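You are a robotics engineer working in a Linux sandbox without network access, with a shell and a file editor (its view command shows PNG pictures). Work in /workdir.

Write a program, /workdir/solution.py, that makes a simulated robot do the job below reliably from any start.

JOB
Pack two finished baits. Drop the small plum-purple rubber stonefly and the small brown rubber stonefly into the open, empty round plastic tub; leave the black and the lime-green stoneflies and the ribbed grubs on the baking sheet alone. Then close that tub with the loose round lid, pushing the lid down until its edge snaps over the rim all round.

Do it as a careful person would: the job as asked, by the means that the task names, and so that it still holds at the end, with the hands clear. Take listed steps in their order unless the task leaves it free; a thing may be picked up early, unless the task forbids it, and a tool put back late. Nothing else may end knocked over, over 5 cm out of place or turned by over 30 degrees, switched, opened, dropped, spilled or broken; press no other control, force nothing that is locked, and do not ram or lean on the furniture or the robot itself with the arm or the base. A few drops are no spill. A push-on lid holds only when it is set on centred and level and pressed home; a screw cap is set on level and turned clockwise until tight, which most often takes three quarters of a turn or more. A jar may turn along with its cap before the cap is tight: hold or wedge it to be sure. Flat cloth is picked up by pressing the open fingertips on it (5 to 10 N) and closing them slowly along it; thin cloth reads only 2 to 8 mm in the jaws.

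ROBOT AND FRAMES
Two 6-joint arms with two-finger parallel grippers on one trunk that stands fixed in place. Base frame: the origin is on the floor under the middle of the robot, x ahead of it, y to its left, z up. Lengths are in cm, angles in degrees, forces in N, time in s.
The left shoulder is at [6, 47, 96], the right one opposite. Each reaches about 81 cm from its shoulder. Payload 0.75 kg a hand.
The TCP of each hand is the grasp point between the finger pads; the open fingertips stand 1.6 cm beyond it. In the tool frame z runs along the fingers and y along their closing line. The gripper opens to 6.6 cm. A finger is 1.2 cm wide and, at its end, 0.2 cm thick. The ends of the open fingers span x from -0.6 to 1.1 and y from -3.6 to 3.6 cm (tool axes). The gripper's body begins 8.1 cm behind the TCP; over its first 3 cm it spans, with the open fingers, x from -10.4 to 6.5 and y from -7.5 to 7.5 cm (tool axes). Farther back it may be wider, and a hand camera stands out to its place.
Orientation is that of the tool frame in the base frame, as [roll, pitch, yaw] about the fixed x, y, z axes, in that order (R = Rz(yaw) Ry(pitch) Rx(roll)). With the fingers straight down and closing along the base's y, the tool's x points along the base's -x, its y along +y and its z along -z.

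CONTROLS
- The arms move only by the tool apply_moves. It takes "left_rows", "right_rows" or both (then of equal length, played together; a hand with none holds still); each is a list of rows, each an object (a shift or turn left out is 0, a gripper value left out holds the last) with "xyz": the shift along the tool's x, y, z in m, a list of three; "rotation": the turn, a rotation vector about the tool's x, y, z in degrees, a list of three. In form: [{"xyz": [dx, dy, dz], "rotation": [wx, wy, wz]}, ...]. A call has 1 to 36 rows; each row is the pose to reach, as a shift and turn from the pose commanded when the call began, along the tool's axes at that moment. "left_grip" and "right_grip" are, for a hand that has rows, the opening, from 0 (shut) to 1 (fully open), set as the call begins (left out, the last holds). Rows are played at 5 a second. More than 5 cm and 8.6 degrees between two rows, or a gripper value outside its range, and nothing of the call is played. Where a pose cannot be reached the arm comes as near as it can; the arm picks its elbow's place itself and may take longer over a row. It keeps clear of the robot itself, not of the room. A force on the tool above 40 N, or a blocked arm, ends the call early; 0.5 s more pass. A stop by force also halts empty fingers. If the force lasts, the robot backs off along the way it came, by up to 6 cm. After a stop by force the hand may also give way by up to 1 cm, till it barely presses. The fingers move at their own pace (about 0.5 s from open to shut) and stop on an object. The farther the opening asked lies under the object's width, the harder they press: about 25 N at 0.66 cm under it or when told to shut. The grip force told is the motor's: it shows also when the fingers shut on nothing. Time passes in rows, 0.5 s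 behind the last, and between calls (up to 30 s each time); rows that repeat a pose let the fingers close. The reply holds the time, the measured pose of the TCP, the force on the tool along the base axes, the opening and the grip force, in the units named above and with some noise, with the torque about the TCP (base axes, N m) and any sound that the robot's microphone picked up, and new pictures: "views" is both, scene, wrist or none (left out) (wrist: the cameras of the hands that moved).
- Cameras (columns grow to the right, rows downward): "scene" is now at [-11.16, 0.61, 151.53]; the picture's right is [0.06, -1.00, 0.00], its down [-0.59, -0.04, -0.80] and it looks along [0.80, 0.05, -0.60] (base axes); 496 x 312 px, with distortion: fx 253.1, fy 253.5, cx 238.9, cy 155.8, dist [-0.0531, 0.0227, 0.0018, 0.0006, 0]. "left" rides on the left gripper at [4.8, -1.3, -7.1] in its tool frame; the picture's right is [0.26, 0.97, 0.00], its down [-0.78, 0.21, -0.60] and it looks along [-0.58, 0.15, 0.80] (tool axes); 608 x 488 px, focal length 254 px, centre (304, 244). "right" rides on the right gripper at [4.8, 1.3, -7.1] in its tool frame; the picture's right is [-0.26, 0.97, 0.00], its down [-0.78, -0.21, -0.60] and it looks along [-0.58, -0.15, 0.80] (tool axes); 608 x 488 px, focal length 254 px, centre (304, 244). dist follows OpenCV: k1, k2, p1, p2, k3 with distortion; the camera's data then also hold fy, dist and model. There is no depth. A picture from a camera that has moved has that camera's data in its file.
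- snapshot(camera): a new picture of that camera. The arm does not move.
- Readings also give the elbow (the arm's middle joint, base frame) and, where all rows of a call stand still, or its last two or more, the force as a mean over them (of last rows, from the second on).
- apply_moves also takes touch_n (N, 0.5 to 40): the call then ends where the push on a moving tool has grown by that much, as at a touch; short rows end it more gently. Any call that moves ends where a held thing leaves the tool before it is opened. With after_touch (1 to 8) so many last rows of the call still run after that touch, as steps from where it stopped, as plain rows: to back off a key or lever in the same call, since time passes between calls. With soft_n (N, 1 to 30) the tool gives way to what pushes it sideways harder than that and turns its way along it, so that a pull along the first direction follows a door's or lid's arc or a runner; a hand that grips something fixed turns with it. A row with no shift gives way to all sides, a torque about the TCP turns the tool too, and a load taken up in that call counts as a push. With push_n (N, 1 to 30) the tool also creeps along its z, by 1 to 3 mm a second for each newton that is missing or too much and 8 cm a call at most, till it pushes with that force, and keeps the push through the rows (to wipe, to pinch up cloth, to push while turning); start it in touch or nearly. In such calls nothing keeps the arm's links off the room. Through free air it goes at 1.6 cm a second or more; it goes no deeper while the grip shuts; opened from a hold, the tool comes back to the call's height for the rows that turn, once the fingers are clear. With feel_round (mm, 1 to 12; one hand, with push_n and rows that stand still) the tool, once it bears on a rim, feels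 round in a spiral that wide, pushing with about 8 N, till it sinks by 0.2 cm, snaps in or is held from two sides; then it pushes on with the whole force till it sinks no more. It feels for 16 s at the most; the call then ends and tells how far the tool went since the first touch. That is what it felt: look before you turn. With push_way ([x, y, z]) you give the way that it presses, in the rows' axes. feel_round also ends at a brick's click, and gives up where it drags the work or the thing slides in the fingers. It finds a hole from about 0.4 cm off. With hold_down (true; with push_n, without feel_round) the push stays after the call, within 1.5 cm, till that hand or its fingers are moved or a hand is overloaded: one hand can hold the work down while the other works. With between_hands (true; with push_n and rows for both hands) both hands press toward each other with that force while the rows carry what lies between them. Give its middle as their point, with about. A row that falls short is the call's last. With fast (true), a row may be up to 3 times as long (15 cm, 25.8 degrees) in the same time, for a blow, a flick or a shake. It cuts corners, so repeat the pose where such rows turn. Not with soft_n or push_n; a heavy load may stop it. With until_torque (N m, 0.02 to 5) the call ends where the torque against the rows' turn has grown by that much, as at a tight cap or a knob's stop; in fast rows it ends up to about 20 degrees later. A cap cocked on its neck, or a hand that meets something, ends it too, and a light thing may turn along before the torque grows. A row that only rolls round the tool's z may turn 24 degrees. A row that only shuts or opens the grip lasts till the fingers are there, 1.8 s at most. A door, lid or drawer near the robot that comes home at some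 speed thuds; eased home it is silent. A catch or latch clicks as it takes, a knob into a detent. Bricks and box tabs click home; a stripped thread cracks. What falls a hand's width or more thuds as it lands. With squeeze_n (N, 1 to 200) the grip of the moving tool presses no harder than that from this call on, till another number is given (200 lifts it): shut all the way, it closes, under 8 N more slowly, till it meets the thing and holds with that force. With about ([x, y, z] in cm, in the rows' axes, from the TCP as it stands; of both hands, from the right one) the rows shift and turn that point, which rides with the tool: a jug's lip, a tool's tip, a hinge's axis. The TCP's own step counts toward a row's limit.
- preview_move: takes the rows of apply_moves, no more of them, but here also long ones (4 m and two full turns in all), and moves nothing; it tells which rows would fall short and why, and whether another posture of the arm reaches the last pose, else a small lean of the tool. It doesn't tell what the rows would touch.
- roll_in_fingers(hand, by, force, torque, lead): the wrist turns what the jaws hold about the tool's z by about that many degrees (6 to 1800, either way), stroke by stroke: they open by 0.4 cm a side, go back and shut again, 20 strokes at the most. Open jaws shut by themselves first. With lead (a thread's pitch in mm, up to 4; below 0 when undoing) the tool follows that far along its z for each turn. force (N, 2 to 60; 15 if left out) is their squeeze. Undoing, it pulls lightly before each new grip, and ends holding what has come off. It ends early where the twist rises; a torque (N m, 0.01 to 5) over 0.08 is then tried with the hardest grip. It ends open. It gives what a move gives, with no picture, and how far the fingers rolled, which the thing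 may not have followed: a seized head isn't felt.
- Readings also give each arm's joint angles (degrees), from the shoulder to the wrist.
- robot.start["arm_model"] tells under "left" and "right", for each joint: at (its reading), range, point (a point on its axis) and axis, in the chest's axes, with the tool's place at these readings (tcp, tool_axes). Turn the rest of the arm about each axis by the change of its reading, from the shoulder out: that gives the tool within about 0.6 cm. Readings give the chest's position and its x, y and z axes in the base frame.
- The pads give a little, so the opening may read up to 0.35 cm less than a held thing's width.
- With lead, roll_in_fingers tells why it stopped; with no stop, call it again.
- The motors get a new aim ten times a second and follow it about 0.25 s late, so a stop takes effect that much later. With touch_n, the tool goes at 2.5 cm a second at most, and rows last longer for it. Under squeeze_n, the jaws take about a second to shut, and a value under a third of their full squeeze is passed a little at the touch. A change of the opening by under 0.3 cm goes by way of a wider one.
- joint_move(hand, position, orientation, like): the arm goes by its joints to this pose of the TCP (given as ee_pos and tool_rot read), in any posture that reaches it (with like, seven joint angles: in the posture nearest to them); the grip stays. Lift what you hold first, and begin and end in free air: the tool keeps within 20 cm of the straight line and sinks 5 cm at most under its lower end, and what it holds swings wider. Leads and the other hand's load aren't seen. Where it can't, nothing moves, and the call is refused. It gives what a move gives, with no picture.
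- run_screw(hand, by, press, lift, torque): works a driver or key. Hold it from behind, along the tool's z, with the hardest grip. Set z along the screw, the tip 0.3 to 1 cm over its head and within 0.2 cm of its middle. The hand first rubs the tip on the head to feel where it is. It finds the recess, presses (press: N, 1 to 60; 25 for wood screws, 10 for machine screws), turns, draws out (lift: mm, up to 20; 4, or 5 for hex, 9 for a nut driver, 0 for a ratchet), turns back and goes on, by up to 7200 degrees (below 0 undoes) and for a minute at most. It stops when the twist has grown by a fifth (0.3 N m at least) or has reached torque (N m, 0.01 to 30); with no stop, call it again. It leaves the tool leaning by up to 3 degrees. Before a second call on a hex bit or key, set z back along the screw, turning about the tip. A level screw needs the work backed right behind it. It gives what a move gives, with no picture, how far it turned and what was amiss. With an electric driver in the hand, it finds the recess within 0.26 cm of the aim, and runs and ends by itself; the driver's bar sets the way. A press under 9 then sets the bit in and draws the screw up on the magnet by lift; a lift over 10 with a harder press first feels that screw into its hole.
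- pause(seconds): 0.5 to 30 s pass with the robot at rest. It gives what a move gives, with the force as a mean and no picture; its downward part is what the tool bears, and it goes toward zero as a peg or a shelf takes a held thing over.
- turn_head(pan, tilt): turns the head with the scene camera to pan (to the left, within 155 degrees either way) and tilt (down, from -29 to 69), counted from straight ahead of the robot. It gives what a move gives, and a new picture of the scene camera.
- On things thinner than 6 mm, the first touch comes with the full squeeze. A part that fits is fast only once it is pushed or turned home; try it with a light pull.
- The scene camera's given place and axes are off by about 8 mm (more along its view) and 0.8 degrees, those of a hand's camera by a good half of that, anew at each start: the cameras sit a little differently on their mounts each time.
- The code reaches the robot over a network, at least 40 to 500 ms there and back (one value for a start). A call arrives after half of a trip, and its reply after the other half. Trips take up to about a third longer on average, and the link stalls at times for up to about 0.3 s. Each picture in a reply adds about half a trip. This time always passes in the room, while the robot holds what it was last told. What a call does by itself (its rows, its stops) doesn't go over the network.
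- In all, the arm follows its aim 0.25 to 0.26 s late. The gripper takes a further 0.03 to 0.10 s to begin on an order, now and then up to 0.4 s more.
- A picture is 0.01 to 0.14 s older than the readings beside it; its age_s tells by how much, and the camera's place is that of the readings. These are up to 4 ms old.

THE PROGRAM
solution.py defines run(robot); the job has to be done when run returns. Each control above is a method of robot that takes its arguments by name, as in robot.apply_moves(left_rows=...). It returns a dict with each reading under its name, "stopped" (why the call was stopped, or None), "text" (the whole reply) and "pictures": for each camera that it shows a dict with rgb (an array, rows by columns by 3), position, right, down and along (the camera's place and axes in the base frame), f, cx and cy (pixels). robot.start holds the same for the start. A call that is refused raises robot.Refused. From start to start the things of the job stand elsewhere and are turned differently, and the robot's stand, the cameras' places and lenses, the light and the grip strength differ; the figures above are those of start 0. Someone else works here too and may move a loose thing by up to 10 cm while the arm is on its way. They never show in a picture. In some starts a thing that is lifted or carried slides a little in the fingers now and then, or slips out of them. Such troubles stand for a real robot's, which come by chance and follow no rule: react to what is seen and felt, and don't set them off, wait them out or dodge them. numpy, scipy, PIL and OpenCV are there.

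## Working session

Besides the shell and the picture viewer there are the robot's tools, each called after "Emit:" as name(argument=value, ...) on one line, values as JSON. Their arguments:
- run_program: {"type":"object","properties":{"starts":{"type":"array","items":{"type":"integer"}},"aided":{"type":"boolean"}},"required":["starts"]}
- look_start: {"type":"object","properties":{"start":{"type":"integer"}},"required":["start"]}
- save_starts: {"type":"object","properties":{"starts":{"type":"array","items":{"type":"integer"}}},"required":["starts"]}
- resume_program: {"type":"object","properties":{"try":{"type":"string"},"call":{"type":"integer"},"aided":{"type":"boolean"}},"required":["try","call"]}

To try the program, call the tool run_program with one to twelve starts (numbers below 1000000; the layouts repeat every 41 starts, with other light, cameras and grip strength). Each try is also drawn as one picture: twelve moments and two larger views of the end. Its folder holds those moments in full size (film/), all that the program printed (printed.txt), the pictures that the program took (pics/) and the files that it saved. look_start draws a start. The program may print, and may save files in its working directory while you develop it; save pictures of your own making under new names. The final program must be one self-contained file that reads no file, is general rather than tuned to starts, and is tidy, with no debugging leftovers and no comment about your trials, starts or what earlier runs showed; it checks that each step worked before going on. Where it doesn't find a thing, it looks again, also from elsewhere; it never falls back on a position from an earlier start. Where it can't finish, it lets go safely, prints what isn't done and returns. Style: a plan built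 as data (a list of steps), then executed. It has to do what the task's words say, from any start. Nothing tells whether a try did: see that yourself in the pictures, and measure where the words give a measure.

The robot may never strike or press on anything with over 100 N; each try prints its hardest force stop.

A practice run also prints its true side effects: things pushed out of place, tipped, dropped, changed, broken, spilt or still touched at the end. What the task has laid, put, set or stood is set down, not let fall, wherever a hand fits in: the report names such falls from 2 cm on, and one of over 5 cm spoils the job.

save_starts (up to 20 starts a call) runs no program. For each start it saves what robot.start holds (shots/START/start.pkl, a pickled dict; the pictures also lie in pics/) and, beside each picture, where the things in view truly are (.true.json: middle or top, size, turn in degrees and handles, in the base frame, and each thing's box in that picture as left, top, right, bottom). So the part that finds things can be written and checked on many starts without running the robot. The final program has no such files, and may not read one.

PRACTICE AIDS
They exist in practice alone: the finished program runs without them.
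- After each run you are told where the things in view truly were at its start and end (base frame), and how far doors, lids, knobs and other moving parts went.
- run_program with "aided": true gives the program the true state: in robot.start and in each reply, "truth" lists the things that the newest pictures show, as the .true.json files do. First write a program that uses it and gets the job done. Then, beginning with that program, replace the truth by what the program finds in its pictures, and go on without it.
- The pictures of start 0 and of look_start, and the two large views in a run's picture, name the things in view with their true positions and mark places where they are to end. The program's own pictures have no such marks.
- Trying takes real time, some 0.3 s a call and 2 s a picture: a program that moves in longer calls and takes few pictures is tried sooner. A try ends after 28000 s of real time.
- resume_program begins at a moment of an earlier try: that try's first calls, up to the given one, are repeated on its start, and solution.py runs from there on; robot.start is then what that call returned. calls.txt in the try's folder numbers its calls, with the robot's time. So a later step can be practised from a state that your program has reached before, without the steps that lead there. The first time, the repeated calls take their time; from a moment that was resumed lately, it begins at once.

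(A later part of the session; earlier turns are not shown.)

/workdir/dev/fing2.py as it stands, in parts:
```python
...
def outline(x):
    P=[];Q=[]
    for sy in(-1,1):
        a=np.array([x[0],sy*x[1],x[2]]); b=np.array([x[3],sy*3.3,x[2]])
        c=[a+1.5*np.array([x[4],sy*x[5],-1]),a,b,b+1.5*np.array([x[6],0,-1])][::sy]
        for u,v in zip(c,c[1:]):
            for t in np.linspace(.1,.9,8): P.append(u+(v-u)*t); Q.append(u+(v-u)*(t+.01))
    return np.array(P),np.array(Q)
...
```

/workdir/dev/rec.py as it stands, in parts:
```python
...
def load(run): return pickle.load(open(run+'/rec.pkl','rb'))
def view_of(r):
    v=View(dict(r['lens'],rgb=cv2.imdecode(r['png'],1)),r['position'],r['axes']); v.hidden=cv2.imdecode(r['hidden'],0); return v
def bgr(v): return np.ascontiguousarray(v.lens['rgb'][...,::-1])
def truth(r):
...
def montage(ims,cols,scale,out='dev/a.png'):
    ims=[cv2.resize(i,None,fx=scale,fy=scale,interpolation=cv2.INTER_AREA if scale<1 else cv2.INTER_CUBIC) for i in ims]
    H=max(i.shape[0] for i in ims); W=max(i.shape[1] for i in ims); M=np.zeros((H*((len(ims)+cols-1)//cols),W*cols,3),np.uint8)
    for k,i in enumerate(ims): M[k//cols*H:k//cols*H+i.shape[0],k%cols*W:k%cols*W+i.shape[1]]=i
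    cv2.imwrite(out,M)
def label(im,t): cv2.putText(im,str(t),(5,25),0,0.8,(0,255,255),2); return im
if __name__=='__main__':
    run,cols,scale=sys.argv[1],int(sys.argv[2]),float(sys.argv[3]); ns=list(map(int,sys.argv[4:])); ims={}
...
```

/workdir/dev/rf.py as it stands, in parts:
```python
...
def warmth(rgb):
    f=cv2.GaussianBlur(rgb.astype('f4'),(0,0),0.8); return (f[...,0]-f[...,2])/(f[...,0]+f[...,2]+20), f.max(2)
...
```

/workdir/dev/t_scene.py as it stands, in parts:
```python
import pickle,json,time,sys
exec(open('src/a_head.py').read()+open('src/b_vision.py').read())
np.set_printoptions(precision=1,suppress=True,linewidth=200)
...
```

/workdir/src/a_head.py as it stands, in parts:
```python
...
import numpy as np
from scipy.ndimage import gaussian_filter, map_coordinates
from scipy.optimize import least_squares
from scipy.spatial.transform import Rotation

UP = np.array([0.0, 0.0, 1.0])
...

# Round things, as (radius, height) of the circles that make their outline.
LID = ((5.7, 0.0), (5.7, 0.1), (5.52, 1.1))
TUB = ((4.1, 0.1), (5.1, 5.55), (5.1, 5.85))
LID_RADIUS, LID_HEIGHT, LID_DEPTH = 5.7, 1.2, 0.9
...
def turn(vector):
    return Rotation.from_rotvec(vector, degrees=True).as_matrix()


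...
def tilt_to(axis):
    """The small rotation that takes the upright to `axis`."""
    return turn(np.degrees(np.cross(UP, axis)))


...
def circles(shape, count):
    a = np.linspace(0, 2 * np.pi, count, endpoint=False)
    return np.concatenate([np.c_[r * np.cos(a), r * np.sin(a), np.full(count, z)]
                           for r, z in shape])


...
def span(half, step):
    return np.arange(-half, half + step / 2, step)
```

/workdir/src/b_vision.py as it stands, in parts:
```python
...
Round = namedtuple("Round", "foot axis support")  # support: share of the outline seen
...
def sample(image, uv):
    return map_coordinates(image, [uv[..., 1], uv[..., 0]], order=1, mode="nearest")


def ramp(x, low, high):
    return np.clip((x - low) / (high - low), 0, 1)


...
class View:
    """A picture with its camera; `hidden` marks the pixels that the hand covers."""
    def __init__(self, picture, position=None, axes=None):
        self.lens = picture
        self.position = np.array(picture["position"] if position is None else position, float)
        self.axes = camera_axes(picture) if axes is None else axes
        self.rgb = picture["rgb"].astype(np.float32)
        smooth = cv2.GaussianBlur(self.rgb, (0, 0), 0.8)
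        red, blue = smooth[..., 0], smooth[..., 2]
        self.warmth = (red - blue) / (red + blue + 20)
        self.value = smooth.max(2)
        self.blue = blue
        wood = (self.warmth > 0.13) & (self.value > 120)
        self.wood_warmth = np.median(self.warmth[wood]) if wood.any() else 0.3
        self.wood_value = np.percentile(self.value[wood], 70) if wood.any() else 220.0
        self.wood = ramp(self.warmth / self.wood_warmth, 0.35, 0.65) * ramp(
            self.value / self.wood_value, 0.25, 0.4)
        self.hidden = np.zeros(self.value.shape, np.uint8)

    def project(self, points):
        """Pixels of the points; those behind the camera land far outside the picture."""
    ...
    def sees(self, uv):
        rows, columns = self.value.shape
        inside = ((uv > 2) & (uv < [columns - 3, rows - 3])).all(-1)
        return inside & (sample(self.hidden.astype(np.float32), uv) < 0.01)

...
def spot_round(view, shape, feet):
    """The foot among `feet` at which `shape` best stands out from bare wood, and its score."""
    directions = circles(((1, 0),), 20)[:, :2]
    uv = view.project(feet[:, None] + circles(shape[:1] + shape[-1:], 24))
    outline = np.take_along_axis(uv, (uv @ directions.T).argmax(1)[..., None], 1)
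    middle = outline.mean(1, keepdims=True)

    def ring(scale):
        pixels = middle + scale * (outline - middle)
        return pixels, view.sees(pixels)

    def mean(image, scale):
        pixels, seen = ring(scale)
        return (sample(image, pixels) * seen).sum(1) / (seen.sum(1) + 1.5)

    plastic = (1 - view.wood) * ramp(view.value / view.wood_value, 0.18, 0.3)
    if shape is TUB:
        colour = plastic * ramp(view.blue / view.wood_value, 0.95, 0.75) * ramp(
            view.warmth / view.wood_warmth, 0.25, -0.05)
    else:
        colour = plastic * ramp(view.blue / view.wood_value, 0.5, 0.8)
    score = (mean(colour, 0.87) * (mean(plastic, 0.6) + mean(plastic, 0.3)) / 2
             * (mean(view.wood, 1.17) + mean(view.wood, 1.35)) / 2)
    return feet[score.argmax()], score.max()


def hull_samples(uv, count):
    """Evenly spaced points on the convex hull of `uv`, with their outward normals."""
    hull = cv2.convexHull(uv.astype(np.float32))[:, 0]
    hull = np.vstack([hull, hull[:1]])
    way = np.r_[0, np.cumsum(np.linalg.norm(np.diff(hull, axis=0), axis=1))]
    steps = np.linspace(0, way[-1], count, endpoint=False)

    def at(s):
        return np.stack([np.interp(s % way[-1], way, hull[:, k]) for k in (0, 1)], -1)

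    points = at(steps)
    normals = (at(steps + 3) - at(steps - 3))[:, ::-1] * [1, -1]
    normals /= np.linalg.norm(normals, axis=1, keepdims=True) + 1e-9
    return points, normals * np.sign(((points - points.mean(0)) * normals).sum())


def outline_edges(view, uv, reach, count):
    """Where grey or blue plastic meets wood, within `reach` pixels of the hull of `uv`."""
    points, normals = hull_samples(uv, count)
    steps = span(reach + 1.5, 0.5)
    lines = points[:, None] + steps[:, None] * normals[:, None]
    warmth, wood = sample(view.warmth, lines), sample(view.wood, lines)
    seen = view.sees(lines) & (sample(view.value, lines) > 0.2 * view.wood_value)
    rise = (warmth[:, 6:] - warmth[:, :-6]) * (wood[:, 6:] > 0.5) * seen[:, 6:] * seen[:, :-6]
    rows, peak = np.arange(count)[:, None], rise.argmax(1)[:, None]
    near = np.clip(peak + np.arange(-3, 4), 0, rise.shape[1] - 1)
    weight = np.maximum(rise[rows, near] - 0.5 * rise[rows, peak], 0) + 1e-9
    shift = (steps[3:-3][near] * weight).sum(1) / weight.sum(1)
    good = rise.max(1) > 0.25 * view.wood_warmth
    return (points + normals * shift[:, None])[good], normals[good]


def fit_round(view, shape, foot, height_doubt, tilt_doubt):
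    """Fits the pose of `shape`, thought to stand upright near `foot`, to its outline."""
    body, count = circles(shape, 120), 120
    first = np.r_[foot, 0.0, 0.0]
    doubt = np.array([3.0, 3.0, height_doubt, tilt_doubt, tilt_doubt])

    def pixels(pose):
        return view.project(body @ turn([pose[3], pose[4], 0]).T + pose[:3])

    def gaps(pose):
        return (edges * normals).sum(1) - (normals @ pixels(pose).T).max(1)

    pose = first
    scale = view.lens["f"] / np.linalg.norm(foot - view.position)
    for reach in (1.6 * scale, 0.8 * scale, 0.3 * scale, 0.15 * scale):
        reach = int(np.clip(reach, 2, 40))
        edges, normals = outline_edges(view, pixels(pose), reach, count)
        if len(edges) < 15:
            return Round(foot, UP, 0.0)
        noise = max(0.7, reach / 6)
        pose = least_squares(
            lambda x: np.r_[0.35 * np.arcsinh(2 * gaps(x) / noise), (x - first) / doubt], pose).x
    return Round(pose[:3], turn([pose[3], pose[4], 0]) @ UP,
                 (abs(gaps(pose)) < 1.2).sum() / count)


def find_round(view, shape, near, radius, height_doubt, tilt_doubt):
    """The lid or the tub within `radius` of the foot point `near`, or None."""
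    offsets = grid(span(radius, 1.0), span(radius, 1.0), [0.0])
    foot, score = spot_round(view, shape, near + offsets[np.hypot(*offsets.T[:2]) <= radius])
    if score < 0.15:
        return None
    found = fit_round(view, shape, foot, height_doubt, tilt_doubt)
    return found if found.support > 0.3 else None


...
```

View /workdir/dev/a.png

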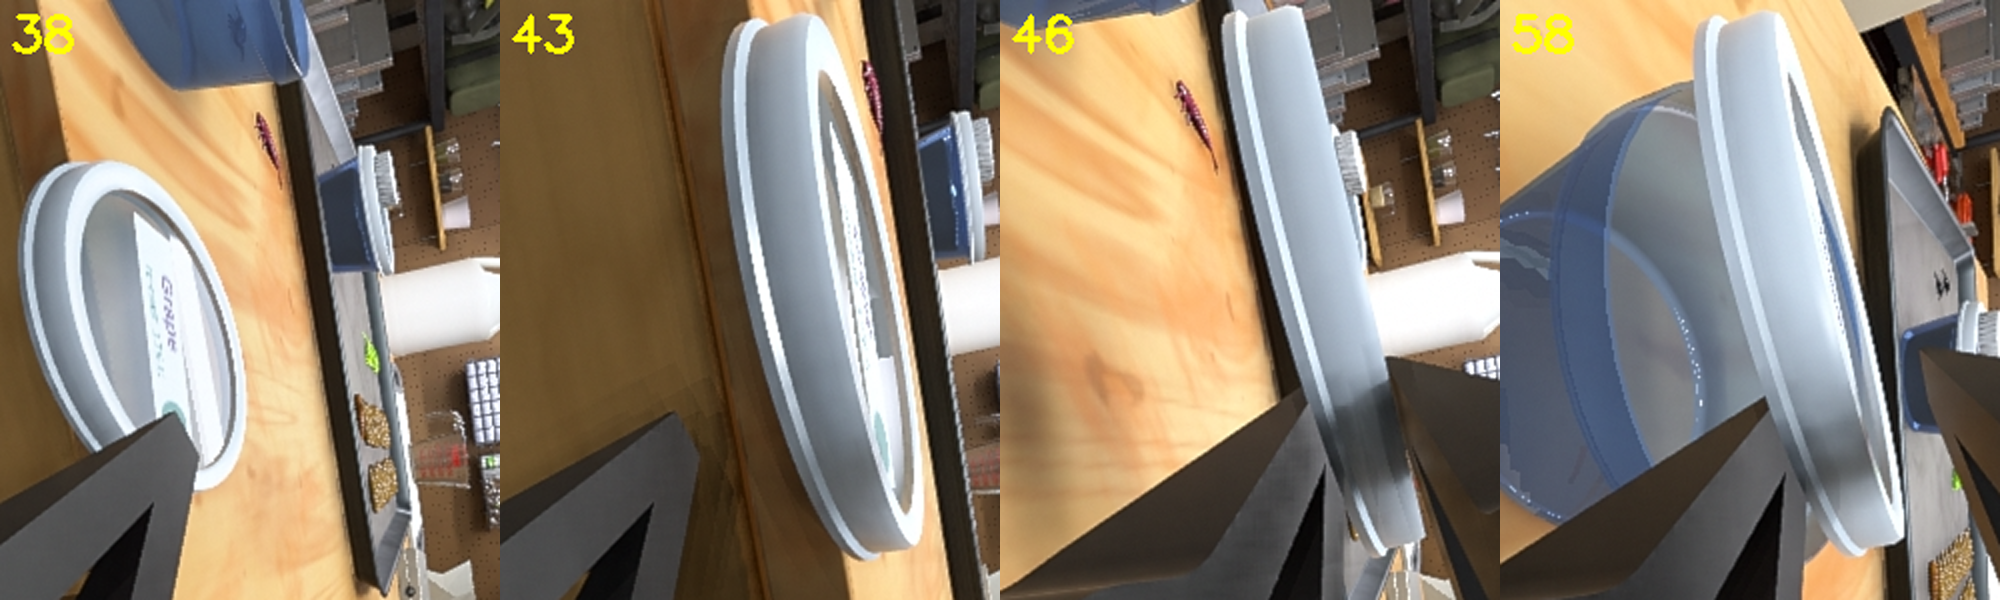

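```bash
cd /workdir; python3 - <<'E'
import re
s=open('src/b_vision.py').read()
old=s[s.index('def outline_edges'):s.index('def fit_round')]
new='''def outline_edges(view, shape, uv, reach, count):
    """Where the plastic meets its background, within `reach` pixels of the hull of `uv`.

    The blue tub is told from wood alone, the pale lid also from what is dark.
    """
    points, normals = hull_samples(uv, count)
    steps = span(reach + 1.5, 0.5)
    lines = points[:, None] + steps[:, None] * normals[:, None]
    tone, seen = sample(view.warmth, lines), view.sees(lines)
    value = sample(view.value, lines) / view.wood_value
    outside, inside = sample(view.wood, lines) > 0.5, value > 0.2
    if shape is LID:
        outside |= value < 0.4
        inside = (value > 0.35) & (tone < 0.35 * view.wood_warmth)
        tone = tone * ramp(value, 0.1, 0.6) - 0.25 * np.minimum(value, 0.7)
    else:
        outside &= inside
    rise = (tone[:, 6:] - tone[:, :-6]) * (outside & seen)[:, 6:] * (inside & seen)[:, :-6]
    rows, peak = np.arange(count)[:, None], rise.argmax(1)[:, None]
    near = np.clip(peak + np.arange(-3, 4), 0, rise.shape[1] - 1)
    weight = np.maximum(rise[rows, near] - 0.5 * rise[rows, peak], 0) + 1e-9
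    shift = (steps[3:-3][near] * weight).sum(1) / weight.sum(1)
    good = rise.max(1) > 0.25 * view.wood_warmth
    return (points + normals * shift[:, None])[good], normals[good]


'''
s=s.replace(old,new)
old=s[s.index('def fit_round'):s.index('def find_round')]
new='''def fit_round(view, shape, foot, doubt, axis=UP):
    """Fits the pose of `shape` to its outline, starting from `foot` and `axis`.

    `doubt` tells how far off these may be: sideways, in height and in tilt.
    """
    body, count = circles(shape, 120) @ tilt_to(axis).T, 160
    first = np.r_[foot, 0.0, 0.0]
    doubts = np.array(doubt)[[0, 0, 1, 2, 2]]

    def pixels(pose):
        return view.project(body @ turn([pose[3], pose[4], 0]).T + pose[:3])

    def gaps(pose):
        return (edges * normals).sum(1) - (normals @ pixels(pose).T).max(1)

    pose = first
    scale = view.lens["f"] / np.linalg.norm(foot - view.position)
    for reach in (min(doubt[0], 1.6), 0.8, 0.4, 0.2, 0.15):
        reach = int(np.clip(reach * scale, 2, 40))
        edges, normals = outline_edges(view, shape, pixels(pose), reach, count)
        if len(edges) < 15:
            return Round(foot, axis, 0.0)
        noise = max(0.7, reach / 6)
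        pose = least_squares(
            lambda x: np.r_[0.3 * np.arcsinh(2 * gaps(x) / noise), (x - first) / doubts], pose).x
    return Round(pose[:3], turn([pose[3], pose[4], 0]) @ axis,
                 (abs(gaps(pose)) < 1.2).sum() / count)


'''
s=s.replace(old,new)
s=s.replace("found = fit_round(view, shape, foot, height_doubt, tilt_doubt)","found = fit_round(view, shape, foot, (3.0, height_doubt, tilt_doubt))")
open('src/b_vision.py','w').write(s)
s=open('src/a_head.py').read()
s=s.replace('''    """The small rotation that takes the upright to `axis`."""
    return turn(np.degrees(np.cross(UP, axis)))''','''    """The least rotation that takes the upright to `axis`."""
    about = np.cross(UP, axis)
    sine = np.linalg.norm(about)
    return turn(about * np.degrees(np.arctan2(sine, axis[2])) / max(sine, 1e-9))''')
open('src/a_head.py','w').write(s)
E
cat >> dev/rec.py <<'E'
def overlay(v,shape,f,crop=True,zoom=2,text=''):
    im=cv2.resize(bgr(v),None,fx=zoom,fy=zoom,interpolation=cv2.INTER_CUBIC)
    uv=v.project(circles(shape,120)@tilt_to(f.axis).T+f.foot)
    e,n=outline_edges(v,shape,uv,4,160)
    P=lambda x:np.round(((x+0.5)*zoom-0.5)*8).astype(np.int32)
    cv2.polylines(im,[cv2.convexHull(P(uv))],True,(0,0,255),1,cv2.LINE_AA,3)
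    for p in P(e): cv2.circle(im,tuple(map(int,p)),10,(0,255,0),-1,cv2.LINE_AA,3)
    if crop:
        lo=np.maximum((uv.min(0)-15)*zoom,0).astype(int); hi=((uv.max(0)+15)*zoom).astype(int); im=im[lo[1]:hi[1],lo[0]:hi[0]].copy()
    return label(im,text)
E
python3 - <<'E'
s=open('/workdir/dev/rec.py').read()
i=s.index("if __name__"); j=s.index("def overlay")
open('/workdir/dev/rec.py','w').write(s[:i]+s[j:]+s[i:j])
E
cat > dev/t1.py <<'E'
import sys; sys.path.insert(0,'dev')
from rec import *
ims=[]
for run,n in [('012',38),('012',40),('012',43),('017',2),('017',4),('017',7),('012',46),('012',48),('012',54),('012',56)]:
    r={r['n']:r for r in load('runs/%s_start1'%run)}[n]; v=view_of(r); tip,ax=r['pose']
    if r['opening']>3: f=fit_round(v,LID,np.array([29,-2.7,94.0]),(1.5,1,4))
    else:
        up=ax[:,1]*np.sign(ax[2,1]); f=fit_round(v,LID,tip+4*ax[:,2]-0.8*up,(1.5,0.5,5),up)
    print(run,n,f.foot,np.degrees(f.axis[:2]),'%.2f'%f.support,'tool',(f.foot-tip)@ax,np.degrees(f.axis@ax)[[0,2]])
    ims.append(overlay(v,LID,f,text=n))
montage(ims,10,0.9)
E
python3 dev/t1.py
```

```text
012 38 [28.95 -2.69 93.82] [ 0.6  -0.95] 0.85 tool [-0.8  -7.82  9.91] [-1.22 -6.02]
012 40 [29.13 -2.75 94.2 ] [-0.25 -1.03] 0.91 tool [-0.16 -0.61  8.23] [ 0.52 -6.4 ]
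012 43 [29.1  -2.65 94.23] [-0.01 -1.19] 0.94 tool [-0.06 -0.53  4.28] [ 0.27 -6.68]
017 2 [27.85 -3.61 94.52] [0.26 0.15] 0.64 tool [-0.27 -0.31  6.66] [ 1.1  -5.59]
017 4 [27.89 -3.62 94.63] [-0.28  0.33] 0.56 tool [-0.03 -0.44  6.71] [ 0.02 -6.56]
017 7 [27.3  -4.22 94.98] [-1.62  1.7 ] 0.49 tool [ 0.24 -1.34  8.48] [ 2.18 -6.53]
012 46 [ 30.82  -3.12 103.67] [5.07 2.94] 0.39 tool [ 0.05 -0.52  3.87] [1.73 0.17]
012 48 [ 30.17  13.37 108.87] [16.34  9.58] 0.39 tool [ 0.21 -0.77  3.97] [0.08 1.3 ]
012 54 [ 33.48  14.05 100.75] [16.53  9.24] 0.34 tool [-0.02 -0.8   4.19] [1.48 0.9 ]
012 56 [ 32.29  13.31 100.51] [16.27  9.65] 0.36 tool [-0.05 -0.81  4.13] [1.62 0.98]
```

View /workdir/dev/a.png

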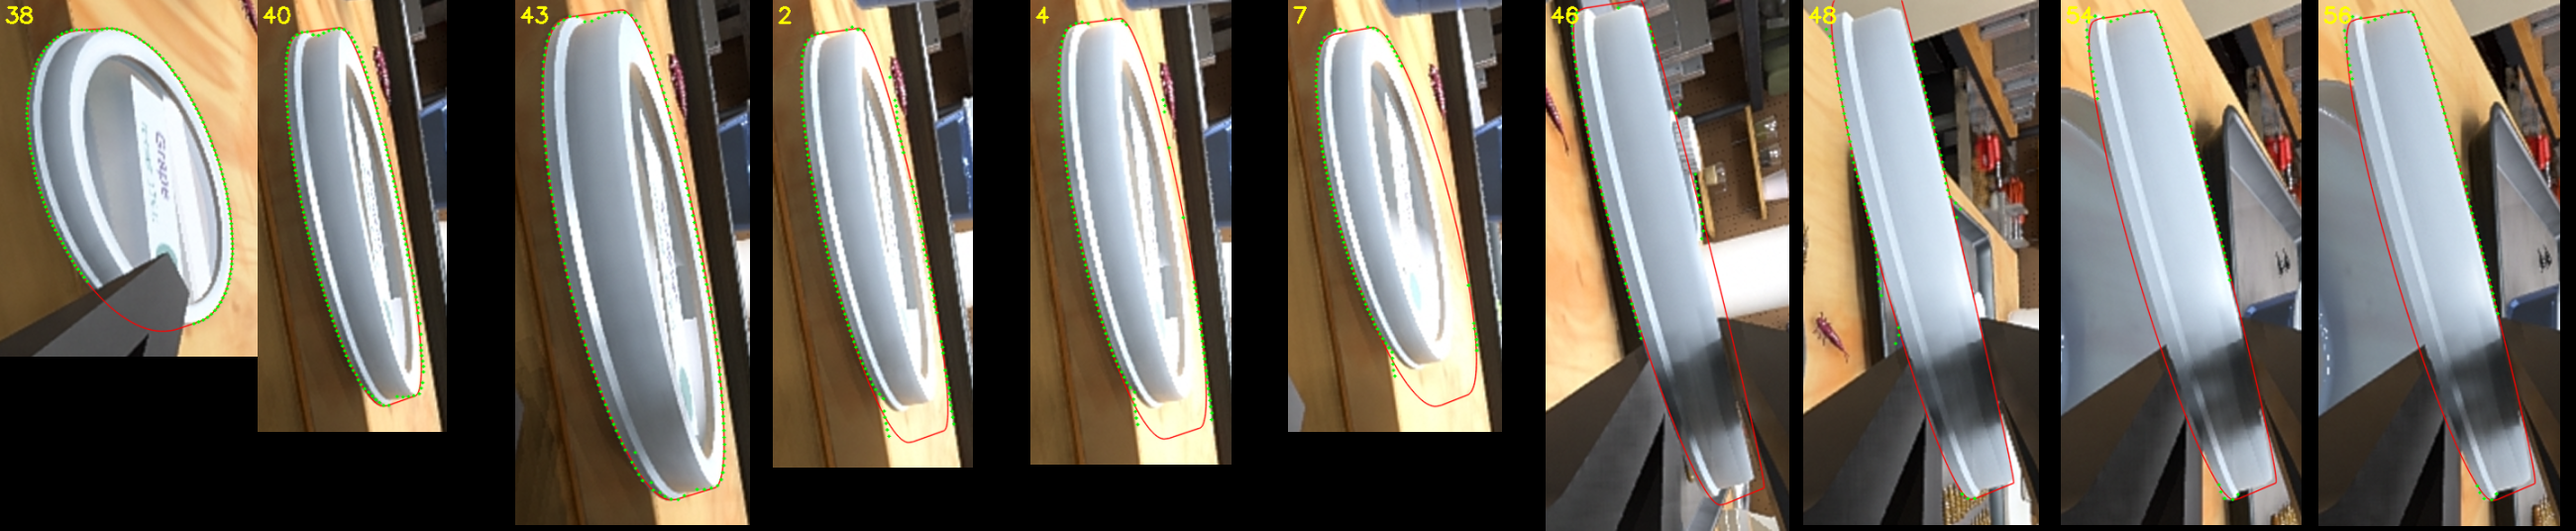

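```bash
cd /workdir; cat > dev/t2.py <<'E'
import sys,glob; sys.path.insert(0,'dev')
from rec import *
out=[]
for s in range(30):
    st=pickle.load(open('shots/%d/start.pkl'%s,'rb'))
    for cam,p in st['pictures'].items():
        T=[t for t in json.load(open('shots/%d/pics/000_%s.true.json'%(s,cam))) if t['name']=='tub lid' and t['centre'][2]<95]
        if not T: continue
        v=View(p); f=find_round(v,LID,np.array(T[0]['centre'])-[0,0,.6],3,0.3,1)
        if not f: continue
        uv=v.project(f.foot+circles(((5.05,1.2),),60)); ok=v.sees(uv)
        out.append('%d%s %.2f/%.2f v%d/%d'%(s,cam[0],np.median(sample(v.warmth,uv)[ok]),v.wood_warmth,np.median(sample(v.value,uv)[ok]),v.wood_value))
print(' | '.join(out))
for run,n in [('012',40),('017',2),('017',7)]:
    r={r['n']:r for r in load('runs/%s_start1'%run)}[n]; v=view_of(r)
    print(run,n,v.wood_warmth,v.wood_value); print(v.warmth[225,290:360:2].round(2)); print(v.value[225,290:360:2].round())
E
python3 dev/t2.py
```

```text
Traceback (most recent call last):
  File "/workdir/dev/t2.py", line 7, in <module>
    T=[t for t in json.load(open('shots/%d/pics/000_%s.true.json'%(s,cam))) if t['name']=='tub lid' and t['centre'][2]<95]
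                                                                               ~^^^^^^^^
TypeError: string indices must be integers, not 'str'
```

```bash
cd /workdir; head -c 300 shots/1/pics/000_scene.true.json; echo; sed -i "s/true.json'%(s,cam))) if/true.json'%(s,cam)))['things'] if/" dev/t2.py; python3 dev/t2.py
```

```text
{"time_s": 0.0, "things": [{"name": "plum stonefly", "centre": [48.0, 14.9, 94.3], "size": [3.6, 0.8, 0.7], "yaw": 144.0, "tilt": 0, "foot_top_z": [94.0, 94.7], "box": [188, 177, 198, 187]}, {"name": "bait tub", "centre": [32.2, 14.1, 97.0], "size": [10.3, 10.1, 5.9], "yaw": 81.0, "tilt": 0, "foot_t
1s 0.04/0.31 v240/244 | 2s 0.02/0.29 v233/216 | 3s 0.05/0.31 v207/204 | 4s 0.05/0.33 v204/212 | 5s -0.02/0.31 v203/199 | 6s 0.01/0.31 v207/207 | 7s -0.02/0.32 v162/183 | 7r -0.04/0.32 v204/207 | 8s 0.02/0.28 v219/217 | 9s -0.00/0.32 v204/203 | 10s -0.04/0.29 v190/213 | 10r -0.05/0.27 v250/242 | 11s 0.05/0.33 v220/207 | 12s 0.02/0.34 v208/217 | 12l 0.00/0.31 v217/247 | 13s 0.04/0.30 v207/209 | 13r -0.01/0.36 v245/249 | 14s 0.03/0.35 v195/192 | 14l -0.03/0.32 v210/213 | 15s 0.01/0.27 v214/212 | 17s 0.02/0.33 v205/212 | 18s 0.01/0.34 v169/186 | 18r -0.03/0.34 v218/221 | 19s -0.02/0.33 v184/194 | 20s -0.00/0.27 v210/209 | 21s -0.01/0.32 v196/208 | 21r -0.01/0.33 v248/252 | 22s 0.01/0.33 v197/209 | 23s 0.06/0.33 v225/205 | 23r 0.01/0.34 v245/245 | 24s -0.04/0.30 v207/210 | 24r -0.06/0.31 v213/198 | 25s 0.03/0.33 v209/206 | 26s -0.05/0.29 v143/152 | 26r -0.09/0.28 v203/184 | 27s -0.00/0.33 v193/195 | 28s 0.03/0.33 v226/227 | 28r -0.06/0.30 v239/224 | 29s 0.04/0.31 v245/246
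012 40 0.32741308 188.77794
[ 0.39  0.39  0.38  0.36  0.36  0.34  0.19  0.1  -0.01 -0.04 -0.02  0.05  0.07  0.06  0.05  0.04  0.03  0.02  0.01  0.    0.    0.03  0.11  0.18  0.19  0.18  0.18  0.29  0.17  0.17  0.16  0.17  0.14
 -0.01 -0.02]
[ 85.  80.  78.  79.  80.  89. 135. 109. 143. 213. 166. 126. 134. 138. 143. 147. 151. 158. 170. 208. 252. 254. 253. 253. 251. 249. 179.  46.  40.  42.  43.  41.  42.  89. 146.]
017 2 0.36062402 166.1193
[ 0.39  0.38  0.39  0.38  0.37  0.36  0.34  0.2   0.17  0.1  -0.01 -0.02  0.03  0.1   0.12  0.11  0.11  0.09  0.08  0.08  0.07  0.07  0.07  0.08  0.11  0.11  0.11  0.22  0.22  0.18  0.17  0.17  0.18
  0.04 -0.02]
[106. 106. 100.  98. 101. 103. 126. 222. 184. 135. 208. 235. 180. 171. 180. 187. 192. 194. 196. 207. 228. 251. 254. 255. 254. 254. 228.  84.  52.  54.  55.  54.  52.  77. 167.]
017 7 0.35730138 176.98964
[ 0.09  0.09  0.09  0.09  0.08  0.08  0.08  0.09  0.1   0.12  0.12  0.12  0.1   0.1   0.1   0.1   0.11  0.12  0.12  0.12  0.13  0.22  0.28  0.22  0.21  0.2   0.16  0.03  0.03 -0.02 -0.03  0.06  0.17
  0.23  0.2 ]
[255. 254. 255. 255. 255. 255. 255. 255. 255. 254. 254. 255. 255. 255. 255. 255. 255. 253. 254. 255. 245. 119.  58.  61.  59.  59.  56. 120. 190. 127. 174. 156. 159. 165. 160.]
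```

```bash
cd /workdir; cat > dev/t1.py <<'E'
import sys; sys.path.insert(0,'dev')
from rec import *
ims=[]
for run,n in [('017',13),('017',15),('017',20),('012',51)]:
    r={r['n']:r for r in load('runs/%s_start1'%run)}[n]; v=view_of(r)
    ims.append(label(bgr(v)[20:300,50:370].copy(),n))
montage(ims,4,1.6)
E
python3 dev/t1.py
```

```text
(no output)
```

View /workdir/dev/a.png

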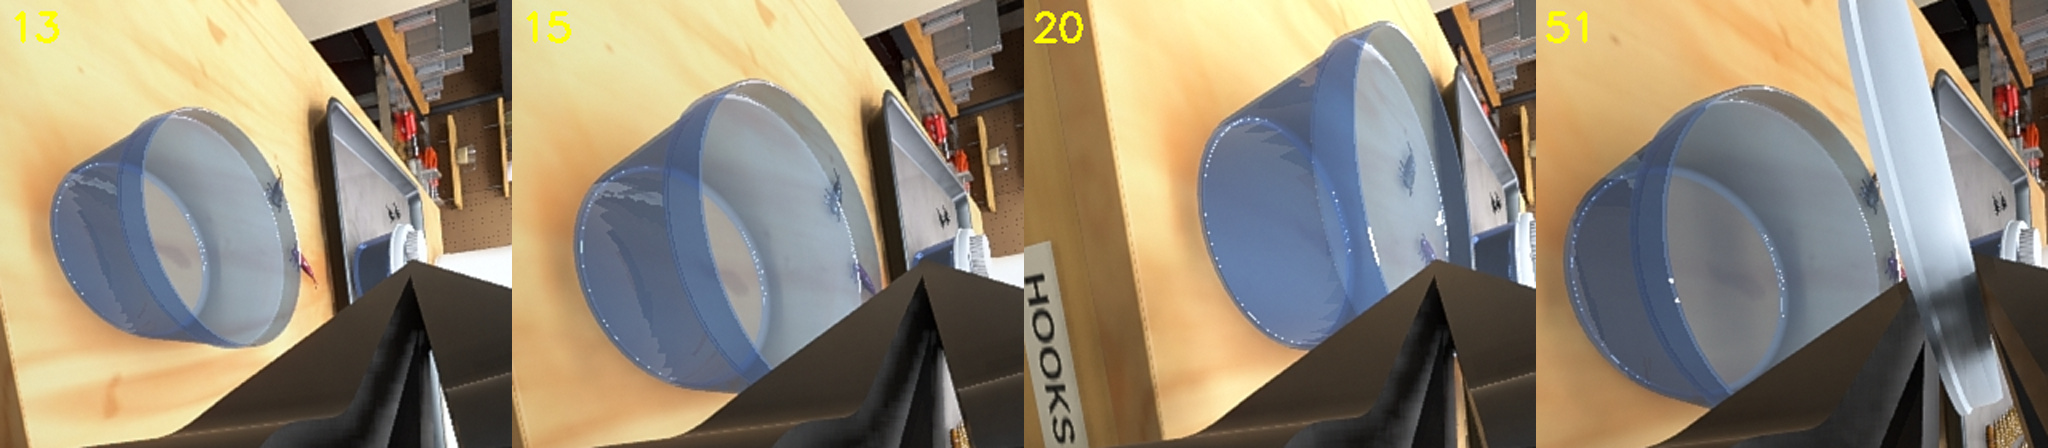

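```bash
cd /workdir; cp -r src src_v1; python3 - <<'E'
s=open('src/b_vision.py').read()
old=s[s.index('def hull_samples'):s.index('def find_round')]
new='''def silhouette(view, shape, foot, axis):
    """Points on the outline of `shape`, evenly spaced in the picture, and its normals there."""
    parts = [foot + circles(part, 90) @ tilt_to(axis).T for part in shape]
    pixels = [np.clip(view.project(part), -3000, 3000).astype(np.float32) for part in parts]
    orders = [cv2.convexHull(uv, returnPoints=False)[:, 0] for uv in pixels]
    points, normals = [], []
    for part, uv, order in zip(parts, pixels, orders):
        order = np.r_[order, order[0]]
        sides = np.diff(uv[order], axis=0)
        lengths = np.linalg.norm(sides, axis=1)
        way = np.r_[0, np.cumsum(lengths)]
        steps = (np.arange(160) + 0.5) / 160 * way[-1]
        k = np.searchsorted(way, steps) - 1
        share = ((steps - way[k]) / lengths[k])[:, None]
        points.append(part[order[k]] * (1 - share) + part[order[k + 1]] * share)
        normals.append(sides[k, ::-1] * [1, -1] / lengths[k, None])
    points, normals = np.vstack(points), np.vstack(normals)
    outer = [all(cv2.pointPolygonTest(uv[order], tuple(p), False) < 0
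                 for uv, order in zip(pixels, orders))
             for p in view.project(points) + 0.3 * normals]
    return points[outer], normals[outer]


def edge_profiles(view, uv, normals, steps):
    """At `steps` pixels along each normal: the change of colour, and how like an outline it is."""
    lines = uv[:, None] + steps[:, None] * normals[:, None]
    inner, outer = lines - normals[:, None], lines + normals[:, None]
    change = np.linalg.norm([sample(plane, outer) - sample(plane, inner)
                             for plane in view.smooth.transpose(2, 0, 1)], axis=0)
    inner, outer = 3 * inner - 2 * lines, 3 * outer - 2 * lines
    return change, (np.tanh(change / 35) * view.sees(inner) * view.sees(outer)
                    * (1 - 0.8 * sample(view.wood, inner)) * (0.7 + 0.3 * sample(view.wood, outer)))


def fit_round(view, shape, foot, doubt, axis=UP):
    """Fits the pose of `shape` to its outline: first by a narrowing search, then finely.

    `doubt` tells how far `foot` and `axis` may be off: sideways, in height and in tilt.
    """
    doubts, random = np.array(doubt, float)[[0, 0, 1, 2, 2]], np.random.default_rng(0)
    offset, spread, support = np.zeros(5), np.eye(5), 0.0  # in units of the doubts

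    def moved(offset):
        return foot + (offset * doubts)[:3], turn(np.r_[(offset * doubts)[3:], 0]) @ axis

    for searching in [True] * 7 + [False] * 4:
        middle, upright = moved(offset)
        points, normals = silhouette(view, shape, middle, upright)
        uv = view.project(points)
        motions = list(np.eye(3)) + [np.radians(np.cross(a, points - middle)) for a in np.eye(3)[:2]]
        slopes = np.column_stack([((view.project(points + 0.01 * motion) - uv) * normals).sum(1)
                                  for motion in motions]) * 100 * doubts
        rows = np.arange(len(uv))
        if searching:
            trials = random.multivariate_normal(np.zeros(5), spread, 2000)
            shifts = np.clip(trials @ slopes.T, -40, 40)
            reach = np.ceil(abs(shifts).max())
            likeness = edge_profiles(view, uv, normals, span(reach, 0.5))[1]
            likeness = gaussian_filter1d(likeness, 0.5 + 0.5 * shifts.std(), axis=1)
            score = likeness[rows, np.round(2 * (shifts + reach)).astype(int)].mean(1)
            best = trials[np.argsort(score - 0.003 * ((offset + trials) ** 2).sum(1))[-60:]]
            offset, spread = offset + best.mean(0), 1.5 * np.cov(best.T)
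        else:
            steps = span(2.5, 0.1)
            change, likeness = edge_profiles(view, uv, normals, steps)
            peak = change.argmax(1)
            gaps, found = steps[peak], likeness[rows, peak] * (abs(steps[peak]) < 2.4)
            weighted = slopes.T * found / (1 + (gaps / 0.7) ** 2) / 2
            offset = offset + np.linalg.solve(weighted @ slopes + np.eye(5), weighted @ gaps - offset)
            support = np.mean((found > 0.25) & (abs(gaps) < 1.0))
    return Round(*moved(offset), support)


'''
s=s.replace(old,new)
s=s.replace("""        smooth = cv2.GaussianBlur(self.rgb, (0, 0), 0.8)
        red, blue = smooth[..., 0], smooth[..., 2]""","""        self.smooth = cv2.GaussianBlur(self.rgb, (0, 0), 0.8)
        red, blue = self.smooth[..., 0], self.smooth[..., 2]""").replace("self.value = smooth.max(2)","self.value = self.smooth.max(2)")
s=s.replace("circles(shape[:1] + shape[-1:], 24)","circles(shape[0][:1] + shape[-1][-1:], 24)")
s=s.replace("(3.0, height_doubt, tilt_doubt)","(0.8, height_doubt, tilt_doubt)")
open('src/b_vision.py','w').write(s)
s=open('src/a_head.py').read()
s=s.replace("""# Round things, as (radius, height) of the circles that make their outline.
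LID = ((5.7, 0.0), (5.7, 0.1), (5.52, 1.1))
TUB = ((4.1, 0.1), (5.1, 5.55), (5.1, 5.85))""","""# Round things, as convex parts, each given by the (radius, height) of its circles.
LID = (((5.7, 0.0), (5.7, 0.2)), ((5.5, 0.2), (5.5, 1.2)))
TUB = (((4.0, 0.05), (4.9, 4.9)), ((5.1, 4.9), (5.1, 5.9)))""")
s=s.replace("import gaussian_filter, map","import gaussian_filter, gaussian_filter1d, map").replace("from scipy.optimize import least_squares\n","")
open('src/a_head.py','w').write(s)
s=open('dev/rec.py').read()
i=s.index("def overlay"); j=s.index("if __name__")
s=s[:i]+'''def overlay(v,shape,f,crop=True,zoom=2,text=''):
    im=cv2.resize(bgr(v),None,fx=zoom,fy=zoom,interpolation=cv2.INTER_CUBIC)
    uv=v.project(silhouette(v,shape,f.foot,f.axis)[0])
    P=lambda x:np.round(((x+0.5)*zoom-0.5)*8).astype(np.int32)
    for p in P(uv): cv2.circle(im,tuple(map(int,p)),6,(0,0,255),-1,cv2.LINE_AA,3)
    if crop:
        lo=np.maximum((uv.min(0)-15)*zoom,0).astype(int); hi=((uv.max(0)+15)*zoom).astype(int); im=im[lo[1]:hi[1],lo[0]:hi[0]].copy()
    return label(im,text)
def strip(ims,height=None,width=2000,out='dev/a.png'):
    if height: ims=[cv2.resize(i,(max(1,i.shape[1]*height//i.shape[0]),height),interpolation=cv2.INTER_AREA) for i in ims]
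    H=max(i.shape[0] for i in ims); rows=[[]]
    for i in ims:
        if sum(j.shape[1] for j in rows[-1])+i.shape[1]>width: rows.append([])
        rows[-1].append(i)
    W=max(sum(j.shape[1] for j in r) for r in rows); M=np.zeros((H*len(rows),W,3),np.uint8)
    for k,r in enumerate(rows):
        x=0
        for i in r: M[k*H:k*H+i.shape[0],x:x+i.shape[1]]=i; x+=i.shape[1]
    cv2.imwrite(out,M)
'''+s[j:]
open('dev/rec.py','w').write(s)
E
cat > dev/t1.py <<'E'
import sys; sys.path.insert(0,'dev')
from rec import *
ims=[]
for run,n in [('012',38),('012',40),('012',43),('017',2),('017',4),('017',7),('012',46),('012',48),('012',51),('012',54),('012',56)]:
    r={r['n']:r for r in load('runs/%s_start1'%run)}[n]; v=view_of(r); tip,ax=r['pose']; t=time.time()
    if r['opening']>3: f=fit_round(v,LID,np.array([28.7,-2.4,94.0]),(0.6,0.5,3))
    else:
        v.hidden[:]=0; up=ax[:,1]*np.sign(ax[2,1]); f=fit_round(v,LID,tip+4*ax[:,2]-0.8*up,(0.5,0.4,4),up)
    print(run,n,f.foot,np.degrees(f.axis[:2]),'%.2f'%f.support,'tool',(f.foot-tip)@ax,np.degrees(f.axis@ax)[[0,2]],'%.1f'%np.degrees(np.arccos(f.axis[2])),truth(r)['lid']['tilt'],'%.2fs'%(time.time()-t))
    ims.append(overlay(v,LID,f,text=n))
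strip(ims,width=2300)
E
python3 dev/t1.py
```

```text
012 38 [29.08 -2.65 93.75] [ 2.03 -0.67] 0.84 tool [-0.83 -7.88 10.05] [-1.67 -4.64] 2.1 0 0.32s
012 40 [29.13 -2.75 94.12] [ 0.75 -1.07] 0.66 tool [-0.16 -0.7   8.24] [-0.   -5.55] 1.3 0 0.35s
012 43 [29.09 -2.66 94.15] [ 0.79 -1.19] 0.75 tool [-0.07 -0.61  4.27] [-0.12 -5.98] 1.4 0 0.40s
017 2 [29.12 -2.73 94.24] [-0.48 -0.65] 0.58 tool [-0.12 -0.44  8.23] [ 0.76 -6.62] 0.8 0 0.37s
017 4 [29.05 -2.67 94.38] [-1.39 -1.61] 0.60 tool [ 0.2  -0.52  8.2 ] [-1.1  -8.48] 2.1 0 0.36s
017 7 [29.25 -2.6  93.85] [ 2.56 -1.13] 0.67 tool [ 0.67 -2.2  11.08] [-2.36 -4.35] 2.8 0 0.38s
012 46 [ 30.67  -3.21 103.38] [6.39 1.86] 0.37 tool [ 0.04 -0.83  3.73] [0.16 0.81] 6.7 7 0.51s
012 48 [ 30.34  13.27 108.78] [16.65 10.41] 0.68 tool [ 0.04 -0.82  4.1 ] [0.66 2.02] 20.0 19 0.45s
012 51 [ 32.9   14.12 102.79] [20.6   9.24] 0.72 tool [ 0.07 -0.99  4.08] [-0.04  3.83] 23.2 22 0.42s
012 54 [ 33.28  14.02 100.57] [19.99  9.82] 0.80 tool [ 0.05 -1.04  4.07] [0.26 4.44] 22.9 22 0.39s
012 56 [ 32.09  13.29 100.29] [20.04 10.14] 0.80 tool [ 0.03 -1.07  4.03] [0.18 4.76] 23.1 22 0.45s
```

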